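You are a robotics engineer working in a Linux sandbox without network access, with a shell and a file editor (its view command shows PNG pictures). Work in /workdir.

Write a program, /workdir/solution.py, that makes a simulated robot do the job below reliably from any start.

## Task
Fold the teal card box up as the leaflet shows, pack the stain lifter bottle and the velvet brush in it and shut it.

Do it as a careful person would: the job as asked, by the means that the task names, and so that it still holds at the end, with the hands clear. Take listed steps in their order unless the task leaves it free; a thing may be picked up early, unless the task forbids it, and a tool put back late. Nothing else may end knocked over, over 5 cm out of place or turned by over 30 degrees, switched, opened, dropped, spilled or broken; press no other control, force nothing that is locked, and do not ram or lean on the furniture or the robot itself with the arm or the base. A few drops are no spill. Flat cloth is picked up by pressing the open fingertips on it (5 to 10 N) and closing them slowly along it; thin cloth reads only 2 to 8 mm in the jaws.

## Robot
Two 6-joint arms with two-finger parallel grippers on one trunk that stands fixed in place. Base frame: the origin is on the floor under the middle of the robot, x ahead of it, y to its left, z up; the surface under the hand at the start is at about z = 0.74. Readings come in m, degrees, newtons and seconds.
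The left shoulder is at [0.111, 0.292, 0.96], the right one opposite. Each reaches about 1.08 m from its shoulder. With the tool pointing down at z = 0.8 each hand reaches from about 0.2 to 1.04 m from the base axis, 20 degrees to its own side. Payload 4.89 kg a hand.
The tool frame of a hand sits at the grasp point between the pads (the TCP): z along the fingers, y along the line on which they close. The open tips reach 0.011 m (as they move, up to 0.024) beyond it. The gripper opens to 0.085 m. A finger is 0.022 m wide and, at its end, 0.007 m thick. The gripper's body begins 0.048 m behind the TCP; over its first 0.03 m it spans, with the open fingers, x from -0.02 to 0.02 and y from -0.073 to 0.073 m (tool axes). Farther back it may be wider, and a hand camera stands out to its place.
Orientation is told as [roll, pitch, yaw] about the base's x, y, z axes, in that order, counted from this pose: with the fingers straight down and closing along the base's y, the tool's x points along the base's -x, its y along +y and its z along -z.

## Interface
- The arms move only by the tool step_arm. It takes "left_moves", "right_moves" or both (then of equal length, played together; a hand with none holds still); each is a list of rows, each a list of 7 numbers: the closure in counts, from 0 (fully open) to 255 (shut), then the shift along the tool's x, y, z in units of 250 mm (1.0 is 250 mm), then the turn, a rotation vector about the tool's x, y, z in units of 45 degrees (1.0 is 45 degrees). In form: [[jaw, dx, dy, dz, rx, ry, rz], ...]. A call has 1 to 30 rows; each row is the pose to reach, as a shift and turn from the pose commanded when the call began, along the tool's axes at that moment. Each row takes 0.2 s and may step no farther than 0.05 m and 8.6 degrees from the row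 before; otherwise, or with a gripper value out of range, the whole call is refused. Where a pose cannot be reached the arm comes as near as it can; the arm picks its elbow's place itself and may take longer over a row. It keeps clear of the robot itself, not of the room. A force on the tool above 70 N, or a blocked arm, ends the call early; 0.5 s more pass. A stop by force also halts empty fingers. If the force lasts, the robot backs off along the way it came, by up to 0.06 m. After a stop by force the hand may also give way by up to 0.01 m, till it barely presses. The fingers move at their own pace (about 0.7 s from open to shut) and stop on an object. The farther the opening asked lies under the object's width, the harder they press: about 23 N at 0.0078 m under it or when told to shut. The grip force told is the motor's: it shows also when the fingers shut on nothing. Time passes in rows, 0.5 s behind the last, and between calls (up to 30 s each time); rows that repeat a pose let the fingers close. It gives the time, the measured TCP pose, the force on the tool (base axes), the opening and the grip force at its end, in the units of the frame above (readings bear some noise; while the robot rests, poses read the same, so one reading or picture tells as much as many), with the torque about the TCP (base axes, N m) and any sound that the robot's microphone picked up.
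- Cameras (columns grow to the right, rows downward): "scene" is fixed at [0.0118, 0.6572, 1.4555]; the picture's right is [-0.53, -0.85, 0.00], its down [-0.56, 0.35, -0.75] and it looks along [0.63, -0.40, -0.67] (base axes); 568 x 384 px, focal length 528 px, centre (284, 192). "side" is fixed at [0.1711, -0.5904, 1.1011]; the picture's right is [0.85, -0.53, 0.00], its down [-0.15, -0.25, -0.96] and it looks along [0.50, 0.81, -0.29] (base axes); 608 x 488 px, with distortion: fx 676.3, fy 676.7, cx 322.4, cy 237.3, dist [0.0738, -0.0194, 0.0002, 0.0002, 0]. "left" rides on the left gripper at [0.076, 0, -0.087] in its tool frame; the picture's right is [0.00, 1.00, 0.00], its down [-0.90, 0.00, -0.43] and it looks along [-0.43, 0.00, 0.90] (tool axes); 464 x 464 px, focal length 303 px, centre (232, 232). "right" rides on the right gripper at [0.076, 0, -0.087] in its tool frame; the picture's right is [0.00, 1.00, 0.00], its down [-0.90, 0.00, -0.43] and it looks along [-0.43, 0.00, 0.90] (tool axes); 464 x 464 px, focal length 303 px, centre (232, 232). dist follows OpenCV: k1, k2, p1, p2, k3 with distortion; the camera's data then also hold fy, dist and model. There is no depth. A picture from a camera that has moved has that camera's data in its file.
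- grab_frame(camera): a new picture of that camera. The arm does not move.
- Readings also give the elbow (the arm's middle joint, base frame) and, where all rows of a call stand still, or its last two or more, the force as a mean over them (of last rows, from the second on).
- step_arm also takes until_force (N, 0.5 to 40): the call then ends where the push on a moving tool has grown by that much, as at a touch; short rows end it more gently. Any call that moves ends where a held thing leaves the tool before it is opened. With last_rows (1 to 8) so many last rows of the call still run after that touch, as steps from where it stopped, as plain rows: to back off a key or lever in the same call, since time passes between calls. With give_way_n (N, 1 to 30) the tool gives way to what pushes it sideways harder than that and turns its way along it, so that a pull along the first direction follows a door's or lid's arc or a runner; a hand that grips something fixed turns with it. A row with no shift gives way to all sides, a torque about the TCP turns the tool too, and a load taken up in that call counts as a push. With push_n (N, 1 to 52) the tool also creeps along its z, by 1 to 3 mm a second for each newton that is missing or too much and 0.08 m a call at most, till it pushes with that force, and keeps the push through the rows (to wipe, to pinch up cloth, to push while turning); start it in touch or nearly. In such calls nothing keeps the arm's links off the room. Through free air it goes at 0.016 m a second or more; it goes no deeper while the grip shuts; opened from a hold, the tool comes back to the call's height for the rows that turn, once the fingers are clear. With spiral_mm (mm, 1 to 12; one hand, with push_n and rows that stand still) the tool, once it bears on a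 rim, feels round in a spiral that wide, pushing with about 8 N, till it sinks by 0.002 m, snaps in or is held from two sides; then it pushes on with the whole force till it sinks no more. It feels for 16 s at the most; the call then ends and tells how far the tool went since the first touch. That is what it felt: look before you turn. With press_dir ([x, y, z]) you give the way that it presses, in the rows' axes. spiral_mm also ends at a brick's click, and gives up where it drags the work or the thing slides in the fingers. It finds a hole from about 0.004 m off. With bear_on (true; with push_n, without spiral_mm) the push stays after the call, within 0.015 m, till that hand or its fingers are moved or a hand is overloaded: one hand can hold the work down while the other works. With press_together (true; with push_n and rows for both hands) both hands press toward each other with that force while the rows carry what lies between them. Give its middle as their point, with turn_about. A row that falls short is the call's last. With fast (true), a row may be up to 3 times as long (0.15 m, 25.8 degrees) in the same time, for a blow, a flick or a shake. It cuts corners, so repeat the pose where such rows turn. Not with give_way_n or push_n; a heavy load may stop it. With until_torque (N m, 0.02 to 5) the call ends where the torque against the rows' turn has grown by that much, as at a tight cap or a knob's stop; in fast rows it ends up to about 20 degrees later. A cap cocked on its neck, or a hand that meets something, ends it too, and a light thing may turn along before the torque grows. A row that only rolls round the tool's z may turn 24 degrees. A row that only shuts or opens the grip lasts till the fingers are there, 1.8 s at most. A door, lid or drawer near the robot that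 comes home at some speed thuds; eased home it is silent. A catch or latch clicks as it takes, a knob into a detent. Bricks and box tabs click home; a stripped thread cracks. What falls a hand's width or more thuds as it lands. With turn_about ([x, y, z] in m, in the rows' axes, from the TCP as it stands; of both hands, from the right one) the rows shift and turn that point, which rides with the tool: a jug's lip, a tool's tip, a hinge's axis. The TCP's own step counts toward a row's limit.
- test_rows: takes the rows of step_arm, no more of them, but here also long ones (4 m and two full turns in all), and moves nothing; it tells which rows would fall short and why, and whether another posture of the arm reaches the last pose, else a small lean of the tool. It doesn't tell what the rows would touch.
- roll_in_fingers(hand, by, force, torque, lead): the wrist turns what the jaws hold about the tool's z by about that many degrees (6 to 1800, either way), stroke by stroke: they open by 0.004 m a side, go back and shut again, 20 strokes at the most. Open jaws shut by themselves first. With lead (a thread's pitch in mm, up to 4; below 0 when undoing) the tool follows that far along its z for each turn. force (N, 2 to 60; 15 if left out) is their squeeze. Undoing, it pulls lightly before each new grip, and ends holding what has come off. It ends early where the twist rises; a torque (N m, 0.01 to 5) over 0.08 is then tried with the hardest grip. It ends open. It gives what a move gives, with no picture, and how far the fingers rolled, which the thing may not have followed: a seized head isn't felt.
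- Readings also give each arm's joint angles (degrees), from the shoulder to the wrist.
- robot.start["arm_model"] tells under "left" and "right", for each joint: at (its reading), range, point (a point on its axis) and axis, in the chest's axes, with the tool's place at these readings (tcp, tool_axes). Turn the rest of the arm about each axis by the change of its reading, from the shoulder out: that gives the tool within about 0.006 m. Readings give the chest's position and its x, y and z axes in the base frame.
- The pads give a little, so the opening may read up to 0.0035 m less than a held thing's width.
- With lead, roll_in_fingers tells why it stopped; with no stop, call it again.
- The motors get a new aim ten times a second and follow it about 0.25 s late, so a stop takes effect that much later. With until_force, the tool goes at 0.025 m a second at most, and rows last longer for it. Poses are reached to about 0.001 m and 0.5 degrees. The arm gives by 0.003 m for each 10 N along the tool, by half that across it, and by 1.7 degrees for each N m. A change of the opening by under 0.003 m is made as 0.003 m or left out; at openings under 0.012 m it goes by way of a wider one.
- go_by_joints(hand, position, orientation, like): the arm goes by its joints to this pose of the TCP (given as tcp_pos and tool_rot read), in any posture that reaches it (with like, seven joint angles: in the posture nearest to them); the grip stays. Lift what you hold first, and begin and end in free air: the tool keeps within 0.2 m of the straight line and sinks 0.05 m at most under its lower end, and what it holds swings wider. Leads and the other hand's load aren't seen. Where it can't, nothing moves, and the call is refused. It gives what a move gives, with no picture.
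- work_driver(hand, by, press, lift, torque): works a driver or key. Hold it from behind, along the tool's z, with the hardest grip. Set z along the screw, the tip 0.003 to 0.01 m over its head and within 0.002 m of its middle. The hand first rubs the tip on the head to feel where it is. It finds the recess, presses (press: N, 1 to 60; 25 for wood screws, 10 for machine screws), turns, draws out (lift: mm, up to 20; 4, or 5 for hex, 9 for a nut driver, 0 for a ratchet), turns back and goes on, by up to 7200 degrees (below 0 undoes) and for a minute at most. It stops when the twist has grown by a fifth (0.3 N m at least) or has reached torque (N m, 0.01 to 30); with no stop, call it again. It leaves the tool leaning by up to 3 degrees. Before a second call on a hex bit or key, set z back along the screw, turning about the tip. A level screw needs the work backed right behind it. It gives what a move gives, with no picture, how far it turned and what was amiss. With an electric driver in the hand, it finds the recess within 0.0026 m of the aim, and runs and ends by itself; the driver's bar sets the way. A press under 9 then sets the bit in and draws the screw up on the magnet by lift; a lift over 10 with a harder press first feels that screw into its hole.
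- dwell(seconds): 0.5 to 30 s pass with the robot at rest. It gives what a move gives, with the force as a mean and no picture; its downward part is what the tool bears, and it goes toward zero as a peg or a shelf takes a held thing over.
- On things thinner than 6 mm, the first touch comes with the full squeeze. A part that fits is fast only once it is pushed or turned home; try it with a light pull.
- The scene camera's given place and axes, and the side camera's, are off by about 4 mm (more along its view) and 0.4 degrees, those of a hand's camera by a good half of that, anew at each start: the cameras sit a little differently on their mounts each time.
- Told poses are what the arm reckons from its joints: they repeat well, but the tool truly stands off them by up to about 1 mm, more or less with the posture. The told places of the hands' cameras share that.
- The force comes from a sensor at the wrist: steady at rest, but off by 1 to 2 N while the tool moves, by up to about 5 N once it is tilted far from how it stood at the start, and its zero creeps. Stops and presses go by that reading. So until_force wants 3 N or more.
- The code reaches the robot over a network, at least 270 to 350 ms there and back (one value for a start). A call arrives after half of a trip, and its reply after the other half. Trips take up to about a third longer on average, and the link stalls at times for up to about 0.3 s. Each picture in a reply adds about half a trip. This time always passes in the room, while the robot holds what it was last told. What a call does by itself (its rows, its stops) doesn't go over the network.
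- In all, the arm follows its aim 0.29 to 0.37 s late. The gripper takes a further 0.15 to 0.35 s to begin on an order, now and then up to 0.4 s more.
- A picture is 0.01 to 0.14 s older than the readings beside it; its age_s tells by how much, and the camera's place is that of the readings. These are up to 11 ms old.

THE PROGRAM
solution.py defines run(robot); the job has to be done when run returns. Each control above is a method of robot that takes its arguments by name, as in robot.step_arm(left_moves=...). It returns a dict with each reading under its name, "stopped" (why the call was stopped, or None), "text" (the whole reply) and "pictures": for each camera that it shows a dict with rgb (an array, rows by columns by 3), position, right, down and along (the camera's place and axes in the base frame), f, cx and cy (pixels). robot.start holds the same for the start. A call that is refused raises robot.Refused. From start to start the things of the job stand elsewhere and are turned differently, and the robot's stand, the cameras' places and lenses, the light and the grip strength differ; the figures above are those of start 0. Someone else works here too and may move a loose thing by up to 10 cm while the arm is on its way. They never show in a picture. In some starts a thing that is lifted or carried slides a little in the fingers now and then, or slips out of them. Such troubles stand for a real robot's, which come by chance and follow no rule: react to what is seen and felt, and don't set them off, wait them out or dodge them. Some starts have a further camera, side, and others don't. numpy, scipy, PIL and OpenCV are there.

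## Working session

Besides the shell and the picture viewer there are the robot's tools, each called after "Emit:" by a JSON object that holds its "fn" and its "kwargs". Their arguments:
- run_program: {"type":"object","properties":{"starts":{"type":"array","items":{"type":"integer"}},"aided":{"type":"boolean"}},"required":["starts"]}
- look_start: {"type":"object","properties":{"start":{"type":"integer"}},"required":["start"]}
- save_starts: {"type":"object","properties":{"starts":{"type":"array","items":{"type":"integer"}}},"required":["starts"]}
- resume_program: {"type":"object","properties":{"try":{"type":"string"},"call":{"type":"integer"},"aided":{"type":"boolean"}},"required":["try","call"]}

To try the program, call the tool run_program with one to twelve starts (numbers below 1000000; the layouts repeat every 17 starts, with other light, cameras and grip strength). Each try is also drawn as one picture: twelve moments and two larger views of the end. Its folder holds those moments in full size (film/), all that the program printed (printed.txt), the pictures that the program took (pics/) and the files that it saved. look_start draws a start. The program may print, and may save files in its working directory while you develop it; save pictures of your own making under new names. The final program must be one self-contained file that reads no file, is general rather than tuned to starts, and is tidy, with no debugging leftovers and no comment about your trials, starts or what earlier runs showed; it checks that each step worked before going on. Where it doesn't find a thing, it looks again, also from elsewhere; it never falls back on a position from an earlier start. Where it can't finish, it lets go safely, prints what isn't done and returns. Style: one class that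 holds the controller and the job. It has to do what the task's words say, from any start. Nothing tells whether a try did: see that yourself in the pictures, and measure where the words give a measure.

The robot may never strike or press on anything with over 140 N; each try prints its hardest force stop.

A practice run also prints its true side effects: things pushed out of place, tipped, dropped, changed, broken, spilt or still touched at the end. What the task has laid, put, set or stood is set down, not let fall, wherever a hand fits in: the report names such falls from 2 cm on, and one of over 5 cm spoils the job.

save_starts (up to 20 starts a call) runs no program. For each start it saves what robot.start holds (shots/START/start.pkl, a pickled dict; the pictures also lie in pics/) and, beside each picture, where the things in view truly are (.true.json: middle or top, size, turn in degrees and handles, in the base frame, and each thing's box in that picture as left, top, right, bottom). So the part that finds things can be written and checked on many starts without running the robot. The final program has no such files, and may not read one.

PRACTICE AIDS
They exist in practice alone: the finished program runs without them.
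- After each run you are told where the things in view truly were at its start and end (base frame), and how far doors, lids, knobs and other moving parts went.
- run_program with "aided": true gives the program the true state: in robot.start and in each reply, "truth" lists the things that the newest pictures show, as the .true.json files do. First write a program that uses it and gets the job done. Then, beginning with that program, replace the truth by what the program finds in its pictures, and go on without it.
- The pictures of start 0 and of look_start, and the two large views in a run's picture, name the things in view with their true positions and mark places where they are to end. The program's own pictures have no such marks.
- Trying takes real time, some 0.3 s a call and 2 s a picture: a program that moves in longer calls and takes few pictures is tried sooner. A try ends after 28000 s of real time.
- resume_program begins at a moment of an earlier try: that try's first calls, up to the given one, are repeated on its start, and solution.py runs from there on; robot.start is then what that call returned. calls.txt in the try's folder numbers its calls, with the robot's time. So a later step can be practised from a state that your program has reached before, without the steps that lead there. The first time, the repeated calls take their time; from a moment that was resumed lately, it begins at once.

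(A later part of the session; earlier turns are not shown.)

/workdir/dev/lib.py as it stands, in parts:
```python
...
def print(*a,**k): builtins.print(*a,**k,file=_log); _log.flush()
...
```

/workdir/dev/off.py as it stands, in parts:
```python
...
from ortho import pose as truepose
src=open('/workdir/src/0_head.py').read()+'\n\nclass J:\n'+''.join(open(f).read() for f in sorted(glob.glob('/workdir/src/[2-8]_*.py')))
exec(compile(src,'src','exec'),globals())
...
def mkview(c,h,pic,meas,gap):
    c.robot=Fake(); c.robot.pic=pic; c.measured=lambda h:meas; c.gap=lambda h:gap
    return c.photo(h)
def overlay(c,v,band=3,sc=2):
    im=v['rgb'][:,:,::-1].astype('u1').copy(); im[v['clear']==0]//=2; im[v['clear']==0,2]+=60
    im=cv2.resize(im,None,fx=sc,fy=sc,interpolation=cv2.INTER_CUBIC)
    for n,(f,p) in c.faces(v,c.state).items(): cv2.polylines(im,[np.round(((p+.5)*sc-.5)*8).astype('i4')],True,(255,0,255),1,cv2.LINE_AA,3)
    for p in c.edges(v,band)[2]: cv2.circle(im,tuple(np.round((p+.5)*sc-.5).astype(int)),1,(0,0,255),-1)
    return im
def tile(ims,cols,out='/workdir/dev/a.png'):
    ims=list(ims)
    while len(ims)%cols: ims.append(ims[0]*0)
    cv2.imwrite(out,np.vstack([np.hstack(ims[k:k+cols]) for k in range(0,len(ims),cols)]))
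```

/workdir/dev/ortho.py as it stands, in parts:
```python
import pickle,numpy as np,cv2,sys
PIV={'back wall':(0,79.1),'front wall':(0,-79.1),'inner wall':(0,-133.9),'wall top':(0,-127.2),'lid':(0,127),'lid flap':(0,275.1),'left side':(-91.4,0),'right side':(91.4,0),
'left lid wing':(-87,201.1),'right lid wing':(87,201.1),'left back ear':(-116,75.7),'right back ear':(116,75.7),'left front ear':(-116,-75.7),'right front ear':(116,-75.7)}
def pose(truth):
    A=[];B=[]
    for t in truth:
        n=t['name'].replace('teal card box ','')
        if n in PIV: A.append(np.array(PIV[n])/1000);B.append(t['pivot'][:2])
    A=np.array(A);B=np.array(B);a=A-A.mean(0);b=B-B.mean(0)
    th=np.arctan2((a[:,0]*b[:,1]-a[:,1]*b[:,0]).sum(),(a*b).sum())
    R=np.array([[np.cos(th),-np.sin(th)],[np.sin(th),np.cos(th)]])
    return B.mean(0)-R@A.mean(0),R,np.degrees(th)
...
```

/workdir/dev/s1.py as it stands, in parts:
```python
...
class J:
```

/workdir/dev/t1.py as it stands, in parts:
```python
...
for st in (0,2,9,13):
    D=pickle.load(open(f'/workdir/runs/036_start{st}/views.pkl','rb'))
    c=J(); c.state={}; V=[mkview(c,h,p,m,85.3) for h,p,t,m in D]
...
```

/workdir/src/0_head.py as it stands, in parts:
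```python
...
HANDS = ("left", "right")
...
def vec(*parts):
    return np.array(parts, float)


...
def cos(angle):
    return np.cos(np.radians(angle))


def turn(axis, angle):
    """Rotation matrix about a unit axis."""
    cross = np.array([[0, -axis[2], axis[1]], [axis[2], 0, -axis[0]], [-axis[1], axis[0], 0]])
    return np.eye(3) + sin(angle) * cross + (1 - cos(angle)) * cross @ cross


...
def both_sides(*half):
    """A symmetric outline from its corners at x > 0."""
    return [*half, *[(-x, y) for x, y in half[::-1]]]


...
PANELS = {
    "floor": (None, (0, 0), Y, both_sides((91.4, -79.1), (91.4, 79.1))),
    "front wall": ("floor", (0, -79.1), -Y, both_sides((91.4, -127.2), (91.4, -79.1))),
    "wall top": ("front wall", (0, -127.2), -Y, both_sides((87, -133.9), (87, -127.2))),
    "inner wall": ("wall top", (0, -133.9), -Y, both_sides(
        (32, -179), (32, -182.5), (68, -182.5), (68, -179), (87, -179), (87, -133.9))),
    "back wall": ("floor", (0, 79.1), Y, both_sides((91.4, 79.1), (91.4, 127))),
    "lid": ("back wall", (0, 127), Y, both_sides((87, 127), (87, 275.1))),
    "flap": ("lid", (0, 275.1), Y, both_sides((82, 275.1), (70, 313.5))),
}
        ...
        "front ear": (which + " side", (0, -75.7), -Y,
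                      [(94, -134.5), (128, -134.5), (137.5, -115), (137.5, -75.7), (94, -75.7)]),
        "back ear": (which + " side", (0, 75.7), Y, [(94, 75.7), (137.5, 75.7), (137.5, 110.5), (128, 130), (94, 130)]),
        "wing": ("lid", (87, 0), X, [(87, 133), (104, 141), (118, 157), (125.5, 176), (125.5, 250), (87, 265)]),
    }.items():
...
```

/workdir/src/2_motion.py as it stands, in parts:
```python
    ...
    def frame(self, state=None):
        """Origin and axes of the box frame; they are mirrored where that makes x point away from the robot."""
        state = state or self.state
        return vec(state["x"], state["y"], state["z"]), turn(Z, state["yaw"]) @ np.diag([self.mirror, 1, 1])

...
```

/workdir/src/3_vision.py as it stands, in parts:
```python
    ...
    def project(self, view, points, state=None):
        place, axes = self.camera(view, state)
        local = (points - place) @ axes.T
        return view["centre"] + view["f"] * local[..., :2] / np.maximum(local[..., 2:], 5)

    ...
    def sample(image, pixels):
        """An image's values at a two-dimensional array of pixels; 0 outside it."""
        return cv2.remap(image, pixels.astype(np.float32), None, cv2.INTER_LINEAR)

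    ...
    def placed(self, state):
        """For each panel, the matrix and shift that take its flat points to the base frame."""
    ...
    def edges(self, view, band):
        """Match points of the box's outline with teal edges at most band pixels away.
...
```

View /workdir/dev/a.png

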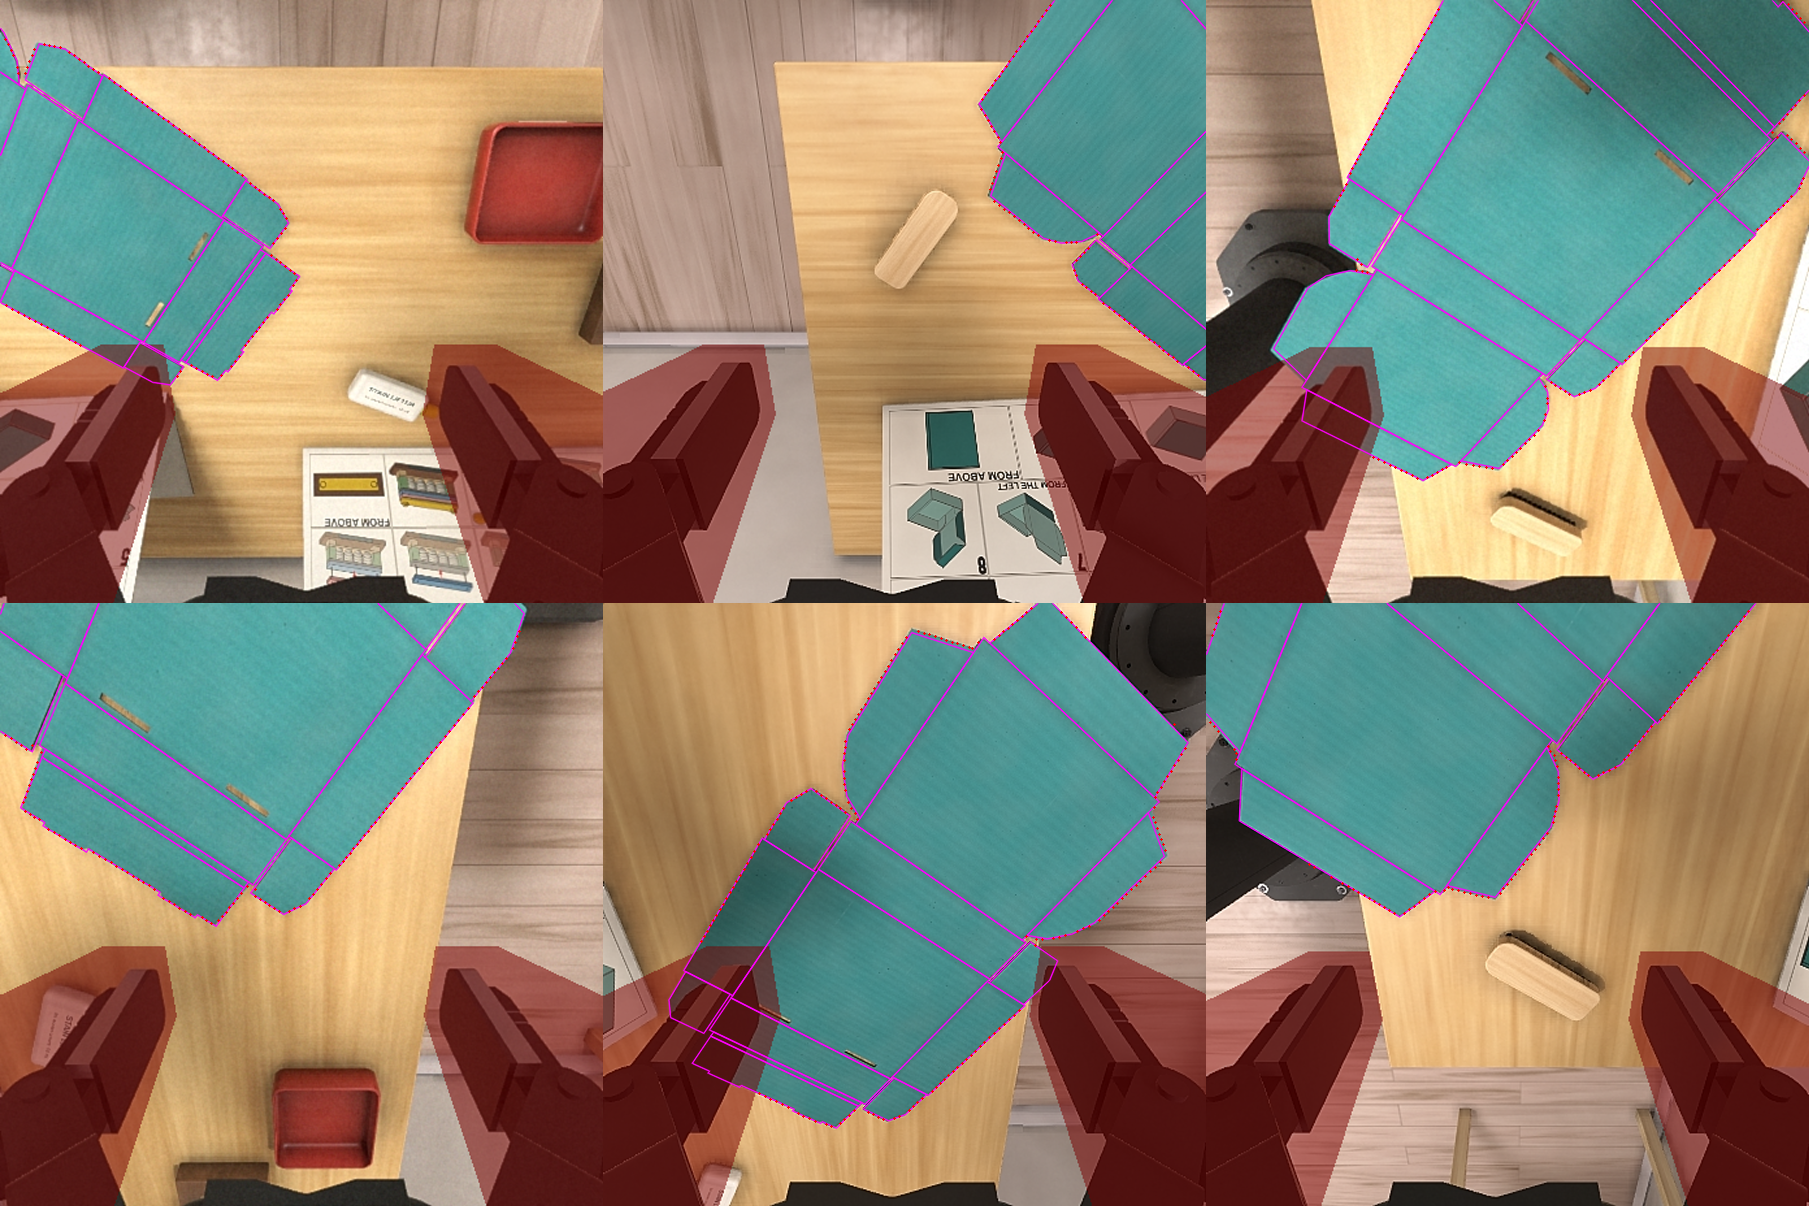

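```bash
cd /workdir/dev && cat > t2.py <<'E'
from off import *
S=[];s=4
ys,xs=np.meshgrid(np.arange(-195*s,325*s)/s,np.arange(20*s,150*s)/s)
for st in (0,2,9,13):
    D=pickle.load(open(f'/workdir/runs/036_start{st}/views.pkl','rb'))
    c=J(); c.state={}; V=[mkview(c,h,p,m,85.3) for h,p,t,m in D]
    T={t['name']:t for d in D for t in d[2]}; o,_,yaw=truepose(T.values()); o=o*1000
    c.mirror=1 if cos(yaw)>0 else -1
    c.state=dict(x=o[0],y=o[1],z=740,yaw=yaw)
    sp=dict(x=10,y=10,yaw=5); 
    for h in HANDS:
        for i in range(6): sp[h,i]=2.5 if i<3 else .25
    c.fit(V,sp); o,B=c.frame()
    for v in V[2:]:
        for sg in (1,-1):
            P=np.stack([sg*xs,ys,0*xs+3],-1)@B.T+o; u=c.project(v,P)
            im=cv2.remap(v['rgb'],u.astype('f4'),None,cv2.INTER_CUBIC); ok=(c.sample(v['clear'],u)>.99)&(np.linalg.norm(P-v['place'],axis=-1)<400)
            im[~ok]=np.nan; S.append(im)
im=np.nan_to_num(np.nanmedian(S,0)).clip(0,255).astype('u1')[:,:,::-1].copy()
for n,(*_,cs) in PANELS.items():
    cv2.polylines(im,[np.int32([((y+195)*s*8,(x-20)*s*8) for x,y in cs])],True,(255,0,255),1,cv2.LINE_AA,3)
for y in range(-190,325,10):
    for x in range(20,150,10): cv2.circle(im,((y+195)*s,(x-20)*s),1,(0,0,255),-1)
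    if y%20==0: cv2.putText(im,str(y),((y+195)*s-12,12),0,.4,(0,0,0),1)
a=im[200:,:1040];b=im[200:,1040:]
cv2.imwrite('a.png',cv2.resize(np.vstack([im[:,:1040],im[:,1040:]]),None,fx=1.4,fy=1.4))
M=np.nanmedian(S,0); t=M[...,1]-M[...,0]; mid=(np.nanmax(np.nanmedian(t[:100],0))+np.nanmedian(t[-10:]))/2
def edge(p,d):
    L=np.array(p)+np.arange(-6,6,.1)[:,None]*np.array(d); v=cv2.remap(t.astype('f4'),np.float32(np.c_[(L[:,1]+195)*s,(L[:,0]-20)*s])[None],None,1)[0]
    m=(v[:20].mean()+v[-20:].mean())/2; return L[np.argmin(abs(v-m))]
for y in (134,138,142,146,150,155,160,165,170,175,180,190,220,245): print(y,edge((np.interp(y,[133,141,157,176],[87,104,118,126]),y),(1,0)),end=' ')
print()
for x in (92,100,110,120): print(edge((x,265-(x-87)*.39+2),(0,1)),end=' ')
print()
for y in (-140,-150,-160,-170,-176): print(edge((87,y),(1,0)),end=' ')
print()
for x in (24,50,76): print(edge((x,-181),(0,-1)),end=' ')
print(edge((110,-135),(0,-1)),edge((40,313),(0,1)),edge((88,271),(1,0)))
E
python3 t2.py 2>&1 | grep -v -i warn
```

```text
134 [ 89.72 134.  ] 138 [100.22 138.  ] 142 [105.17 142.  ] 146 [108.77 146.  ] 150 [112.27 150.  ] 155 [114.95 155.  ] 160 [118.26 160.  ] 165 [121.17 165.  ] 170 [123.57 170.  ] 175 [125.98 175.  ] 180 [126.8 180. ] 190 [126.8 190. ] 220 [126.9 220. ] 245 [126.6 245. ] 
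[ 92.   265.45] [100.   262.33] [110.   258.33] [120.   254.13] 
[  88.3 -140. ] [  87.7 -150. ] [  87.1 -160. ] [  86.7 -170. ] [  86.3 -176. ] 
[  24.  -180.4] [  50.  -183.7] [  76.  -179.7] [ 110.  -135.9] [ 40.  313.8] [ 87.7 271. ]
```

View /workdir/dev/a.png

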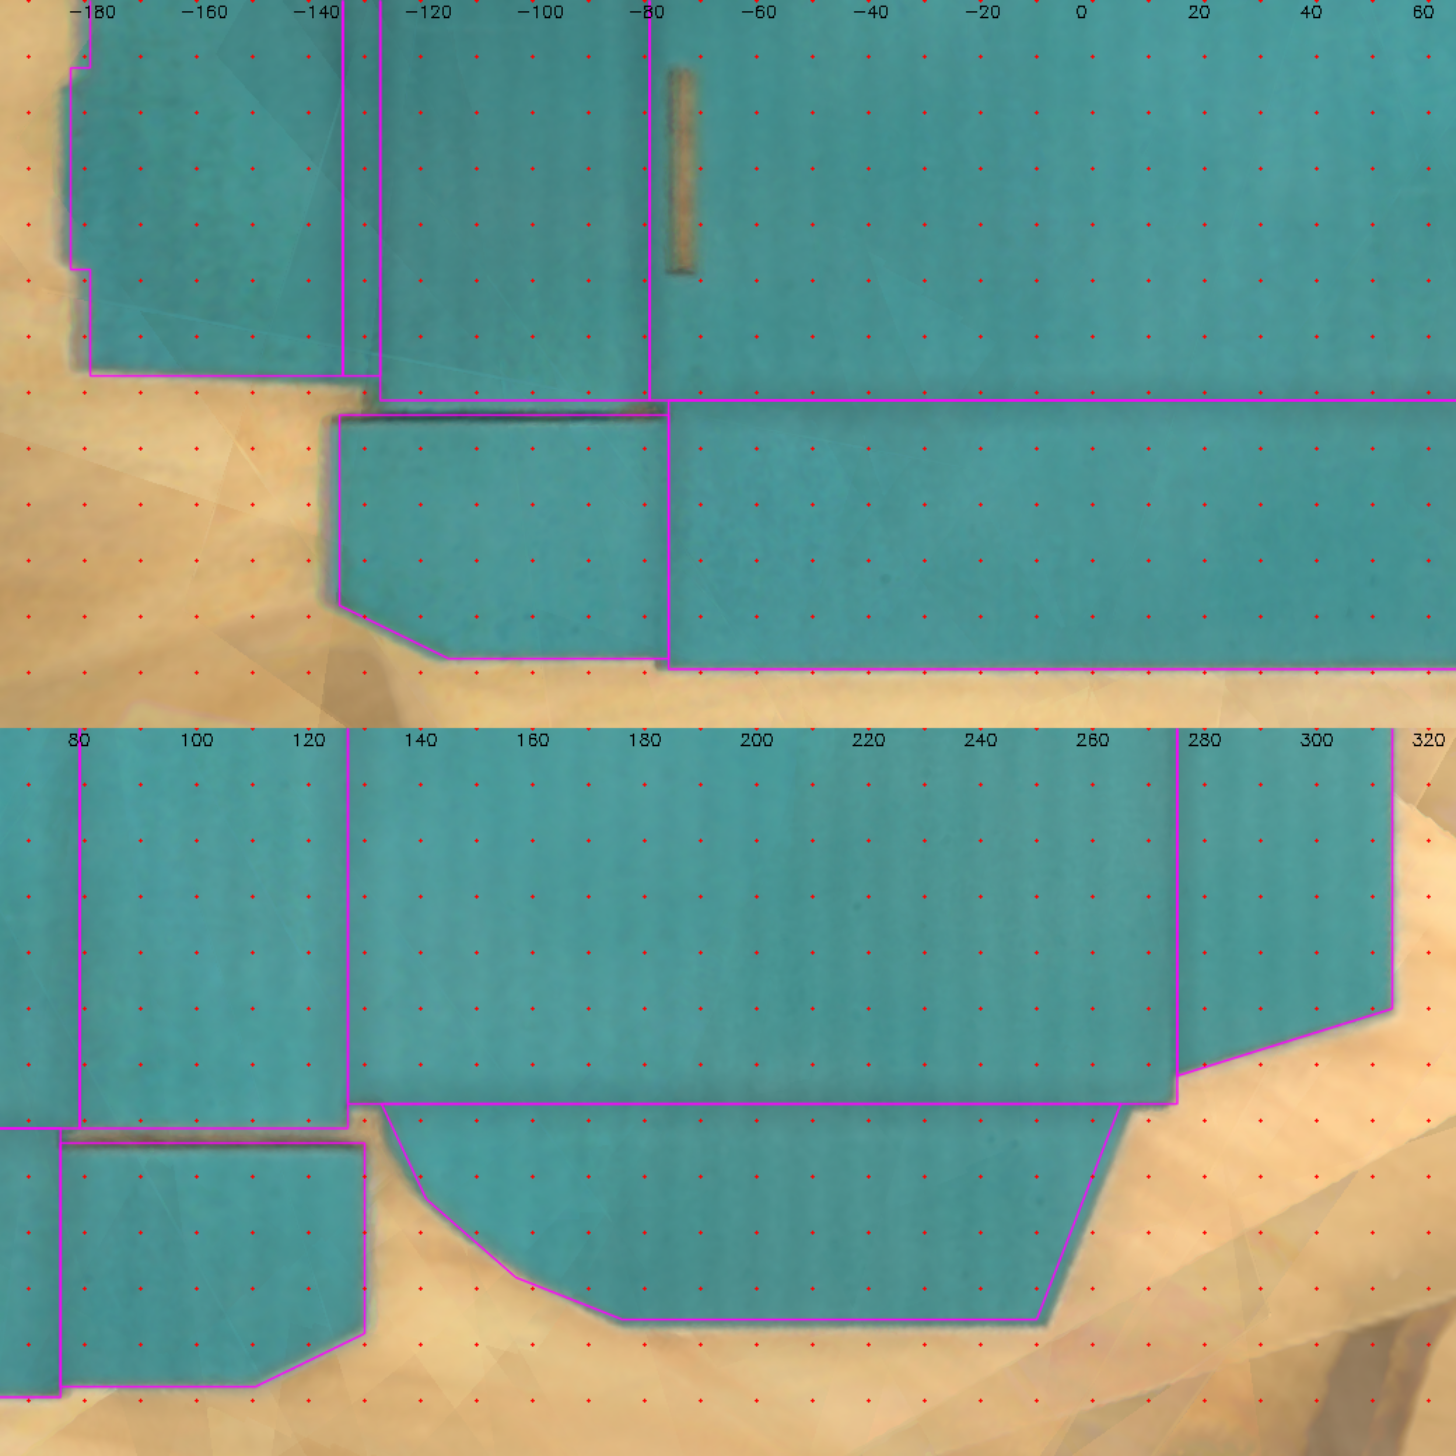

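```bash
cd /workdir/dev && python3 - <<'E'
import re
p='/workdir/src/0_head.py'; s=open(p).read()
s=s.replace('both_sides((87, -133.9), (87, -127.2))','both_sides((88.4, -133.9), (88.8, -127.2))')
s=s.replace('(32, -179), (32, -182.5), (68, -182.5), (68, -179), (87, -179), (87, -133.9))','(33, -179.7), (36, -183.3), (65, -183.3), (68, -179.7), (86, -179.7), (88.4, -133.9))')
s=s.replace('[(94, -134.5), (128, -134.5), (137.5, -115), (137.5, -75.7), (94, -75.7)]','[(94.5, -135.4), (128, -135.4), (137.5, -115), (137.5, -75.7), (94.5, -75.7)]')
s=s.replace('[(94, 75.7), (137.5, 75.7), (137.5, 110.5), (128, 130), (94, 130)]','[(94.5, 75.7), (137.5, 75.7), (137.5, 110.5), (127.5, 130), (94.5, 130)]')
s=s.replace('[(87, 133), (104, 141), (118, 157), (125.5, 176), (125.5, 250), (87, 265)]','[(87, 133), (100, 138), (112, 150), (126.7, 176), (126.7, 251.5), (87, 267.4)]')
s=s.replace('(70, 313.5)','(70, 313.8)')
open(p,'w').write(s)
import json,glob,numpy as np
from ortho import pose
S=set()
for i in range(17):
    T={}
    for f in glob.glob(f'/workdir/shots/{i}/pics/*.true.json'):
        J=json.load(open(f)); J=J if isinstance(J,list) else J.get('things',J)
        for t in J: T[t['name']]=t
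    o,R,th=pose(T.values())
    print(i,[ (T['teal card box '+n]['size'][:2],round(float(((np.array(T['teal card box '+n]['pivot'][:2])-o)@R*1000)[1]),1)) for n in ('inner wall','lid flap','left front ear') if 'teal card box '+n in T])
E
python3 t1.py
```

```text
0 search 0.4 [-2.  0.  0.]
  fit 0.9 0.98 [-0.68  0.95 -0.18] [array([ 2.36, -1.97,  0.12, -0.12, -0.04, -0.04]), array([ 1.43,  1.11, -2.42,  0.12,  0.11, -0.24])]
2 search 0.4 [-2. -4.  0.]
  fit 0.9 1.0 [-0.55 -1.86  0.03] [array([ 1.48, -0.14,  3.44,  0.11,  0.1 ,  0.07]), array([ 0.31, -1.8 , -1.36,  0.04, -0.14, -0.25])]
9 search 0.4 [-1. -3.  0.]
  fit 1.0 0.79 [ 0.36 -0.81  0.09] [array([-0.26, -3.59,  6.8 ,  0.15,  0.02,  0.  ]), array([-0.2 , -0.44,  0.82,  0.23, -0.04, -0.2 ])]
13 search 0.4 [-2. -1.  0.]
  fit 1.0 0.96 [ 0.12  0.11 -0.07] [array([-0.27, -0.53,  0.74, -0.1 , -0.2 , -0.16]), array([ 1.36,  0.91,  4.35, -0.04,  0.07, -0.13])]
lid [ 87.  275.1] [-87.  275.1] 16 [0.24 0.24 0.87]
lid [ 87. 127.] [ 87.  275.1] 44 [0.64 0.91 0.56]
flap [ 82.  275.1] [ 70.  313.8] 141 [-0.19  0.35  0.3 ]
flap [ 70.  313.8] [-70.  313.8] 269 [0.16 0.52 0.72]
wing [126.7 251.5] [ 87.  267.4] 180 [0.47 0.38 0.5 ]
back ear [137.5  75.7] [137.5 110.5] 167 [-0.17  0.02  0.26]
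back ear [137.5 110.5] [127.5 130. ] 92 [-0.1  -0.05  0.38]
back ear [127.5 130. ] [ 94.5 130. ] 153 [0.14 0.28 0.58]
wing [100. 138.] [112. 150.] 76 [0.78 0.07 0.51]
wing [112. 150.] [126.7 176. ] 143 [0.3  0.04 0.42]
wing [126.7 176. ] [126.7 251.5] 364 [-0.01 -0.02  0.23]
inner wall [  36.  -183.3] [  65.  -183.3] 89 [0.09 0.07 0.94]
inner wall [  68.  -179.7] [  86.  -179.7] 45 [0.72 0.5  0.95]
inner wall [  86.  -179.7] [  88.4 -133.9] 126 [-0.39  0.12  0.32]
inner wall [ -33.  -179.7] [  33.  -179.7] 104 [0.56 0.7  0.91]
side [139.4 -75.7] [139.4  75.7] 770 [-0.05 -0.1   0.21]
front ear [ 137.5 -115. ] [137.5 -75.7] 131 [-0.02 -0.16  0.24]
front ear [ 128.  -135.4] [ 137.5 -115. ] 60 [-0.14  0.48  0.55]
front ear [  94.5 -135.4] [ 128.  -135.4] 97 [0.53 0.67 0.94]
wing [ 87. 133.] [100. 138.] 37 [0.71 1.36 0.57]
wall top [  88.4 -133.9] [  88.8 -127.2] 4 [-0.  -0.   0.1]
front ear [ 94.5 -75.7] [  94.5 -135.4] 4 [-0.3  -0.3   0.19]Traceback (most recent call last):
  File "<stdin>", line 19, in <module>
KeyError: 'size'
```

```bash
cd /workdir/dev && cat > t3.py <<'E'
from off import *
ims=[]
for st in (9,2):
    D=pickle.load(open(f'/workdir/runs/036_start{st}/views.pkl','rb'))
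    c=J(); c.state={}; V=[mkview(c,h,p,m,85.3) for h,p,t,m in D]
    print([(d[1]['f'],d[1]['age_s'],d[1].get('dist')) for d in D])
    for d in D:
        T={t['name']:t for t in d[2]}
        try: o,_,yaw=truepose(T.values()); print(o*1000,round(yaw,2),len(T),end=' | ')
        except Exception as e: print('-',end=' | ')
    T={t['name']:t for d in D for t in d[2]}; o,_,yaw=truepose(T.values()); o=o*1000
    print()
    c.mirror=1 if cos(yaw)>0 else -1
    c.state=dict(x=o[0],y=o[1],z=740,yaw=yaw)
    sp=dict(x=10,y=10,yaw=5); 
    for h in HANDS:
        for i in range(6): sp[h,i]=2.5 if i<3 else .25
    c.fit(V,sp); base=dict(c.state)
    for v in V:
        c.state=dict(base); q=c.fit([v],dict(x=10,y=10,z=10,yaw=5)); print(v['hand'],round(q,2),vec(c.state['x']-o[0],c.state['y']-o[1],c.state['z']-740,c.state['yaw']-yaw))
        c.state=dict(base); im=overlay(c,v,sc=1.2)
        P,N,G,n=c.edges(v,4); pl=c.placed(c.state)
        for (name,p),nn,g in zip(P,N,G):
            u=c.project(v,pl[name][0]@p+pl[name][1]); cv2.line(im,tuple(np.int32(u*1.2)),tuple(np.int32(u*1.2+(g-u)*15)),(255,0,0),1)
        ims.append(im)
tile(ims,4)
E
python3 t3.py
```

```text
[(302.9, 0.099, None), (302.9, 0.072, None), (302.9, 0.088, None), (302.9, 0.072, None), (302.9, 0.093, None), (302.9, 0.079, None)]
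[634.02 360.65] 172.3 16 | [634.02 360.65] 172.3 16 | [634.18 360.56] 172.3 16 | [634.18 360.56] 172.3 16 | [634.18 360.6 ] 172.25 16 | [634.14 360.6 ] 172.27 16 | 
left 1.0 [ 0.72  0.95 -0.16  0.07]
right 1.0 [ 0.13 -0.99 -0.83  0.06]
left 1.0 [ 0.39 -0.3   0.11  0.05]
left 1.0 [0.58 1.03 0.25 0.1 ]
right 0.99 [ 0.44 -0.78  0.01  0.08]
right 0.99 [ 0.55 -0.97  0.03  0.07]
[(302.9, 0.049, None), (302.9, 0.041, None), (302.9, 0.02, None), (302.9, 0.051, None), (302.9, 0.035, None), (302.9, 0.043, None)]
[724.9  383.04] 150.7 16 | [724.9  383.04] 150.7 16 | [724.95 383.  ] 150.7 16 | [724.97 382.99] 150.71 16 | [725.03 382.92] 150.64 16 | [725.05 382.92] 150.64 16 | 
left 1.0 [-0.64 -1.47  0.14  0.03]
right 1.0 [-1.5  -2.2  -1.16  0.16]
left 1.0 [-0.47 -1.72  0.14 -0.01]
left 1.0 [-0.06 -1.24  0.44 -0.03]
right 1.0 [-0.61 -1.81  0.1   0.04]
right 1.0 [-0.62 -1.87  0.04  0.06]
```

View /workdir/dev/a.png

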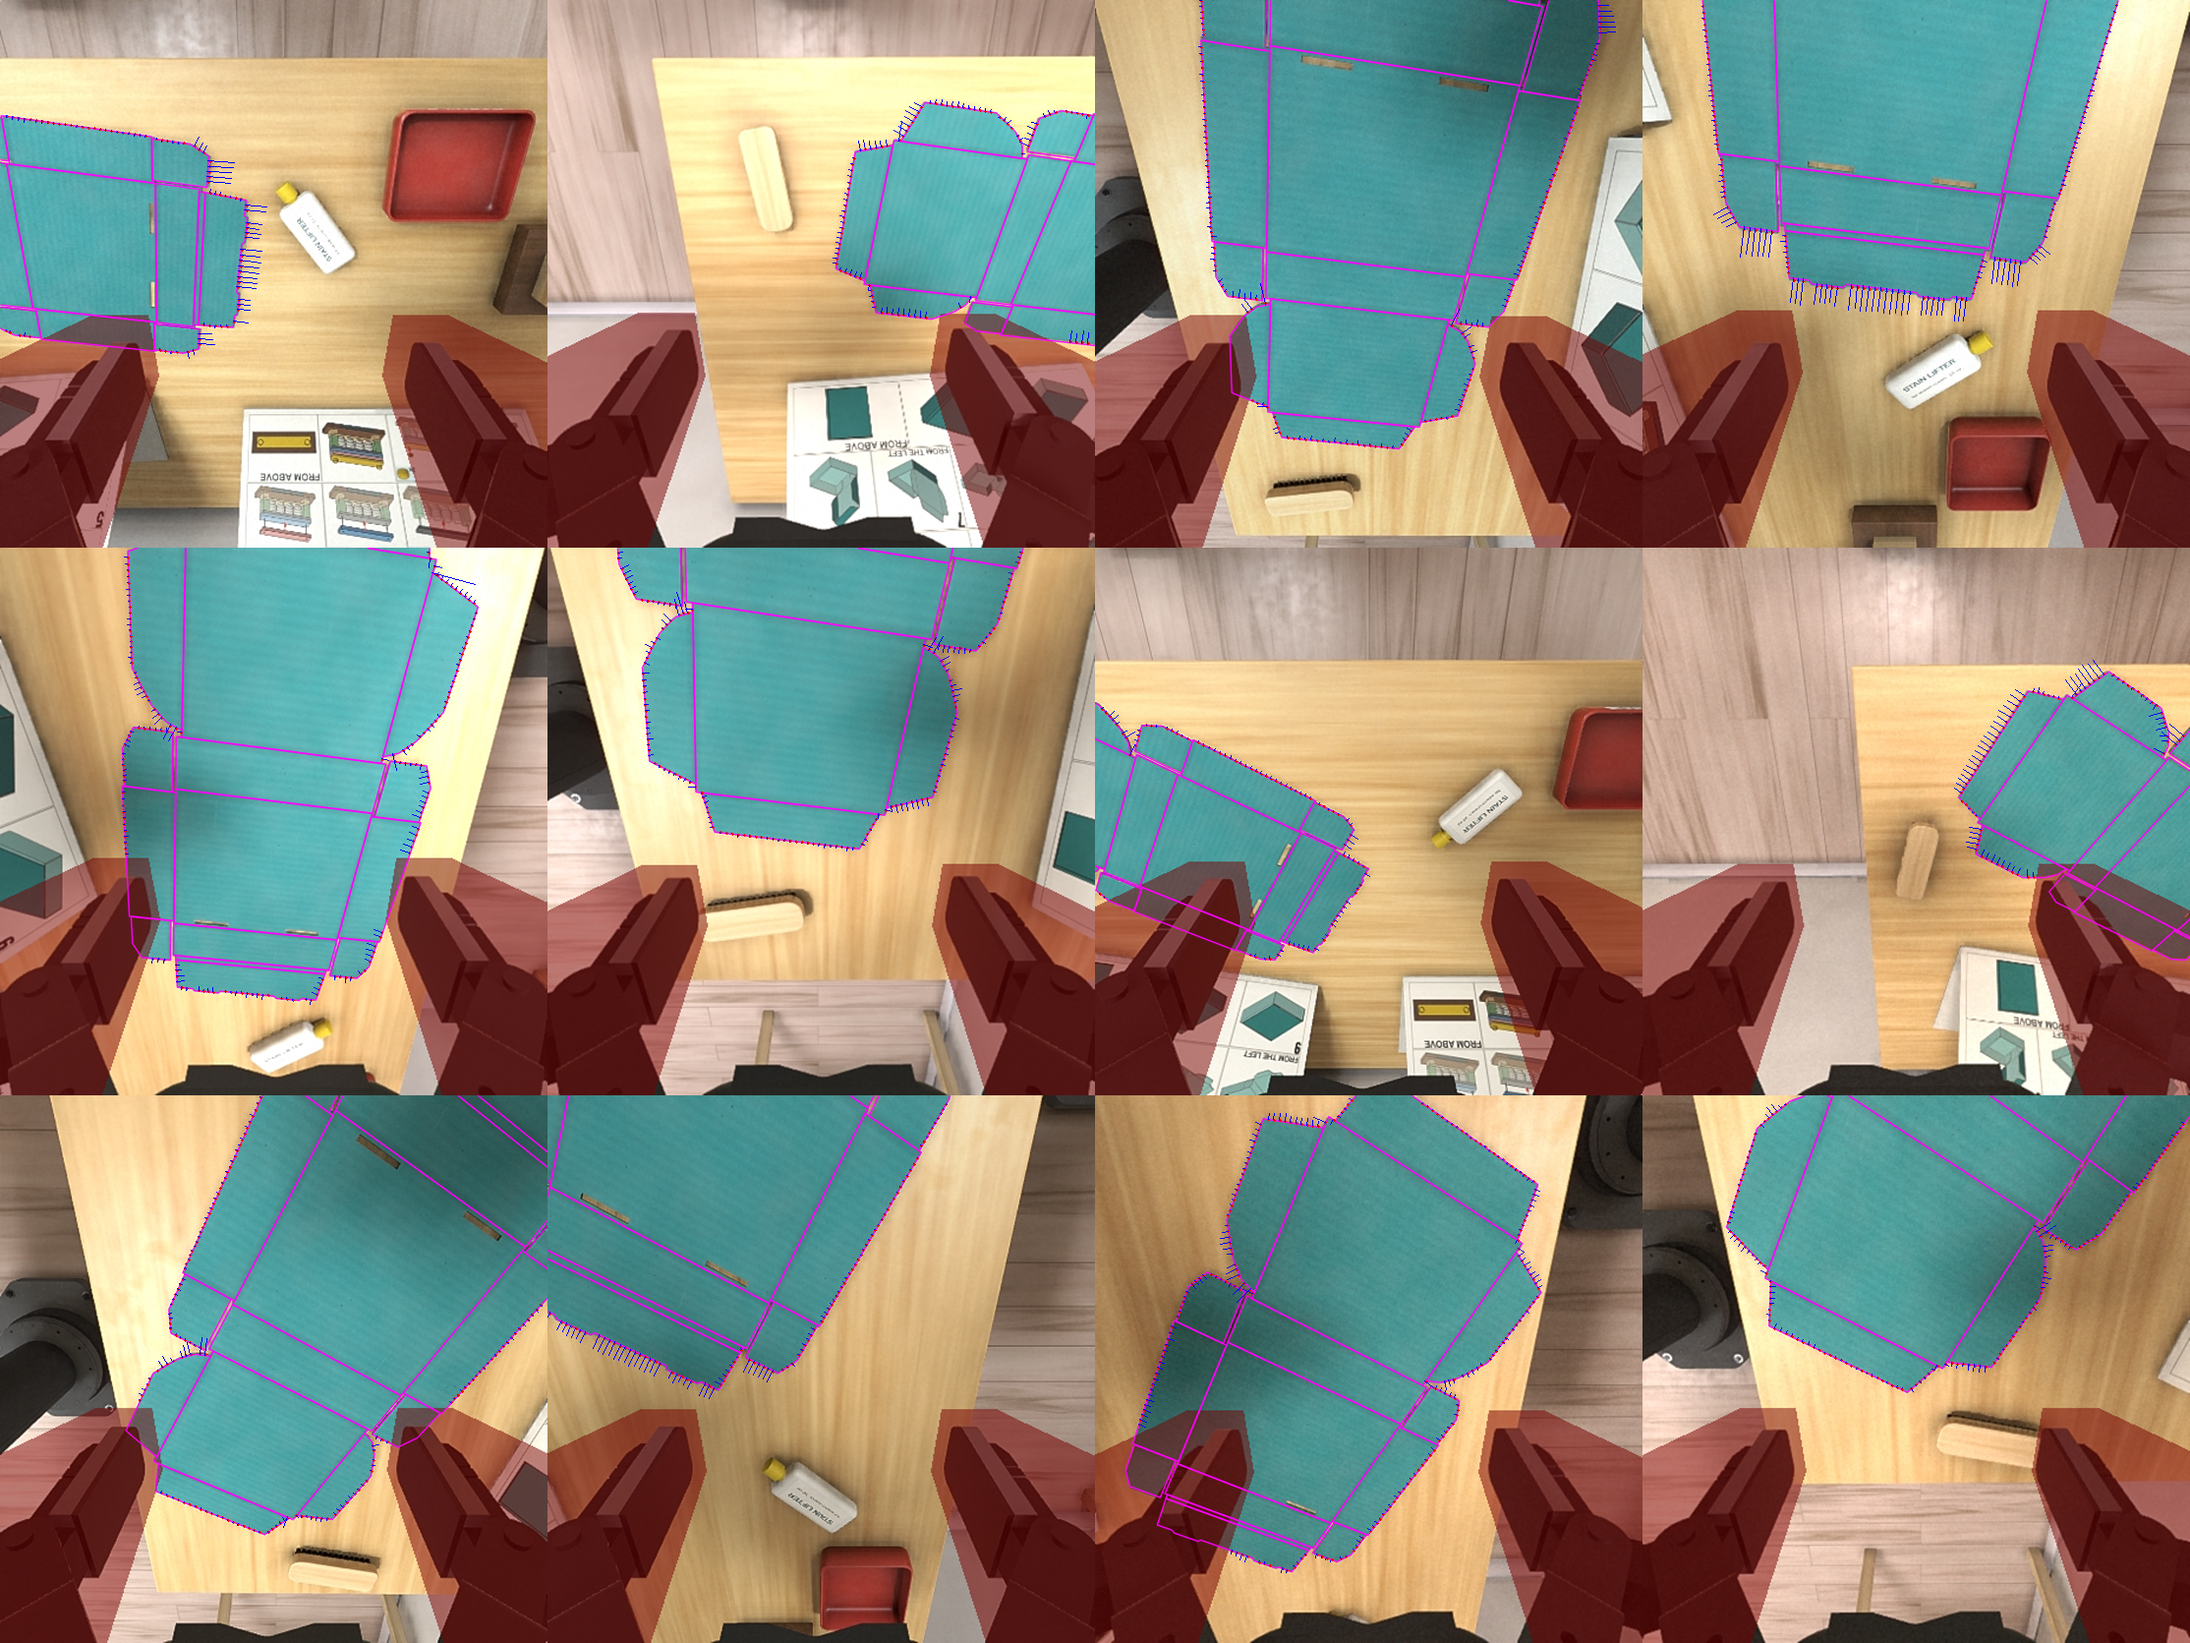

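```bash
cd /workdir/dev && cat > t4.py <<'E'
from off import *
ims=[]
for st in (0,9,13):
    D=pickle.load(open(f'/workdir/runs/036_start{st}/views.pkl','rb'))
    c=J(); c.state={}; V=[mkview(c,h,p,m,85.3) for h,p,t,m in D]
    T={t['name']:t for d in D for t in d[2]}
    for name,ks in (('stain lifter bottle',(0,3)),('velvet brush',(1,5))):
        t=T[name]; s=3
        a,b=np.meshgrid(np.arange(-80,80,1/s),np.arange(-45,45,1/s))
        P=np.stack([a,b,0*a+10],-1)@turn(Z,t['yaw']).T+1000*vec(*t['centre'])
        for k in ks:
            im=cv2.remap(V[k]['rgb'],c.project(V[k],P).astype('f4'),None,cv2.INTER_CUBIC).clip(0,255).astype('u1')[:,:,::-1].copy()
            for x in range(-80,80,10):
                for y in range(-40,45,10): cv2.circle(im,((x+80)*s,(y+45)*s),2 if x==y==0 else 1,(0,0,255),-1)
            ims.append(im)
tile(ims,4)
E
python3 t4.py
```

```text
(no output)
```

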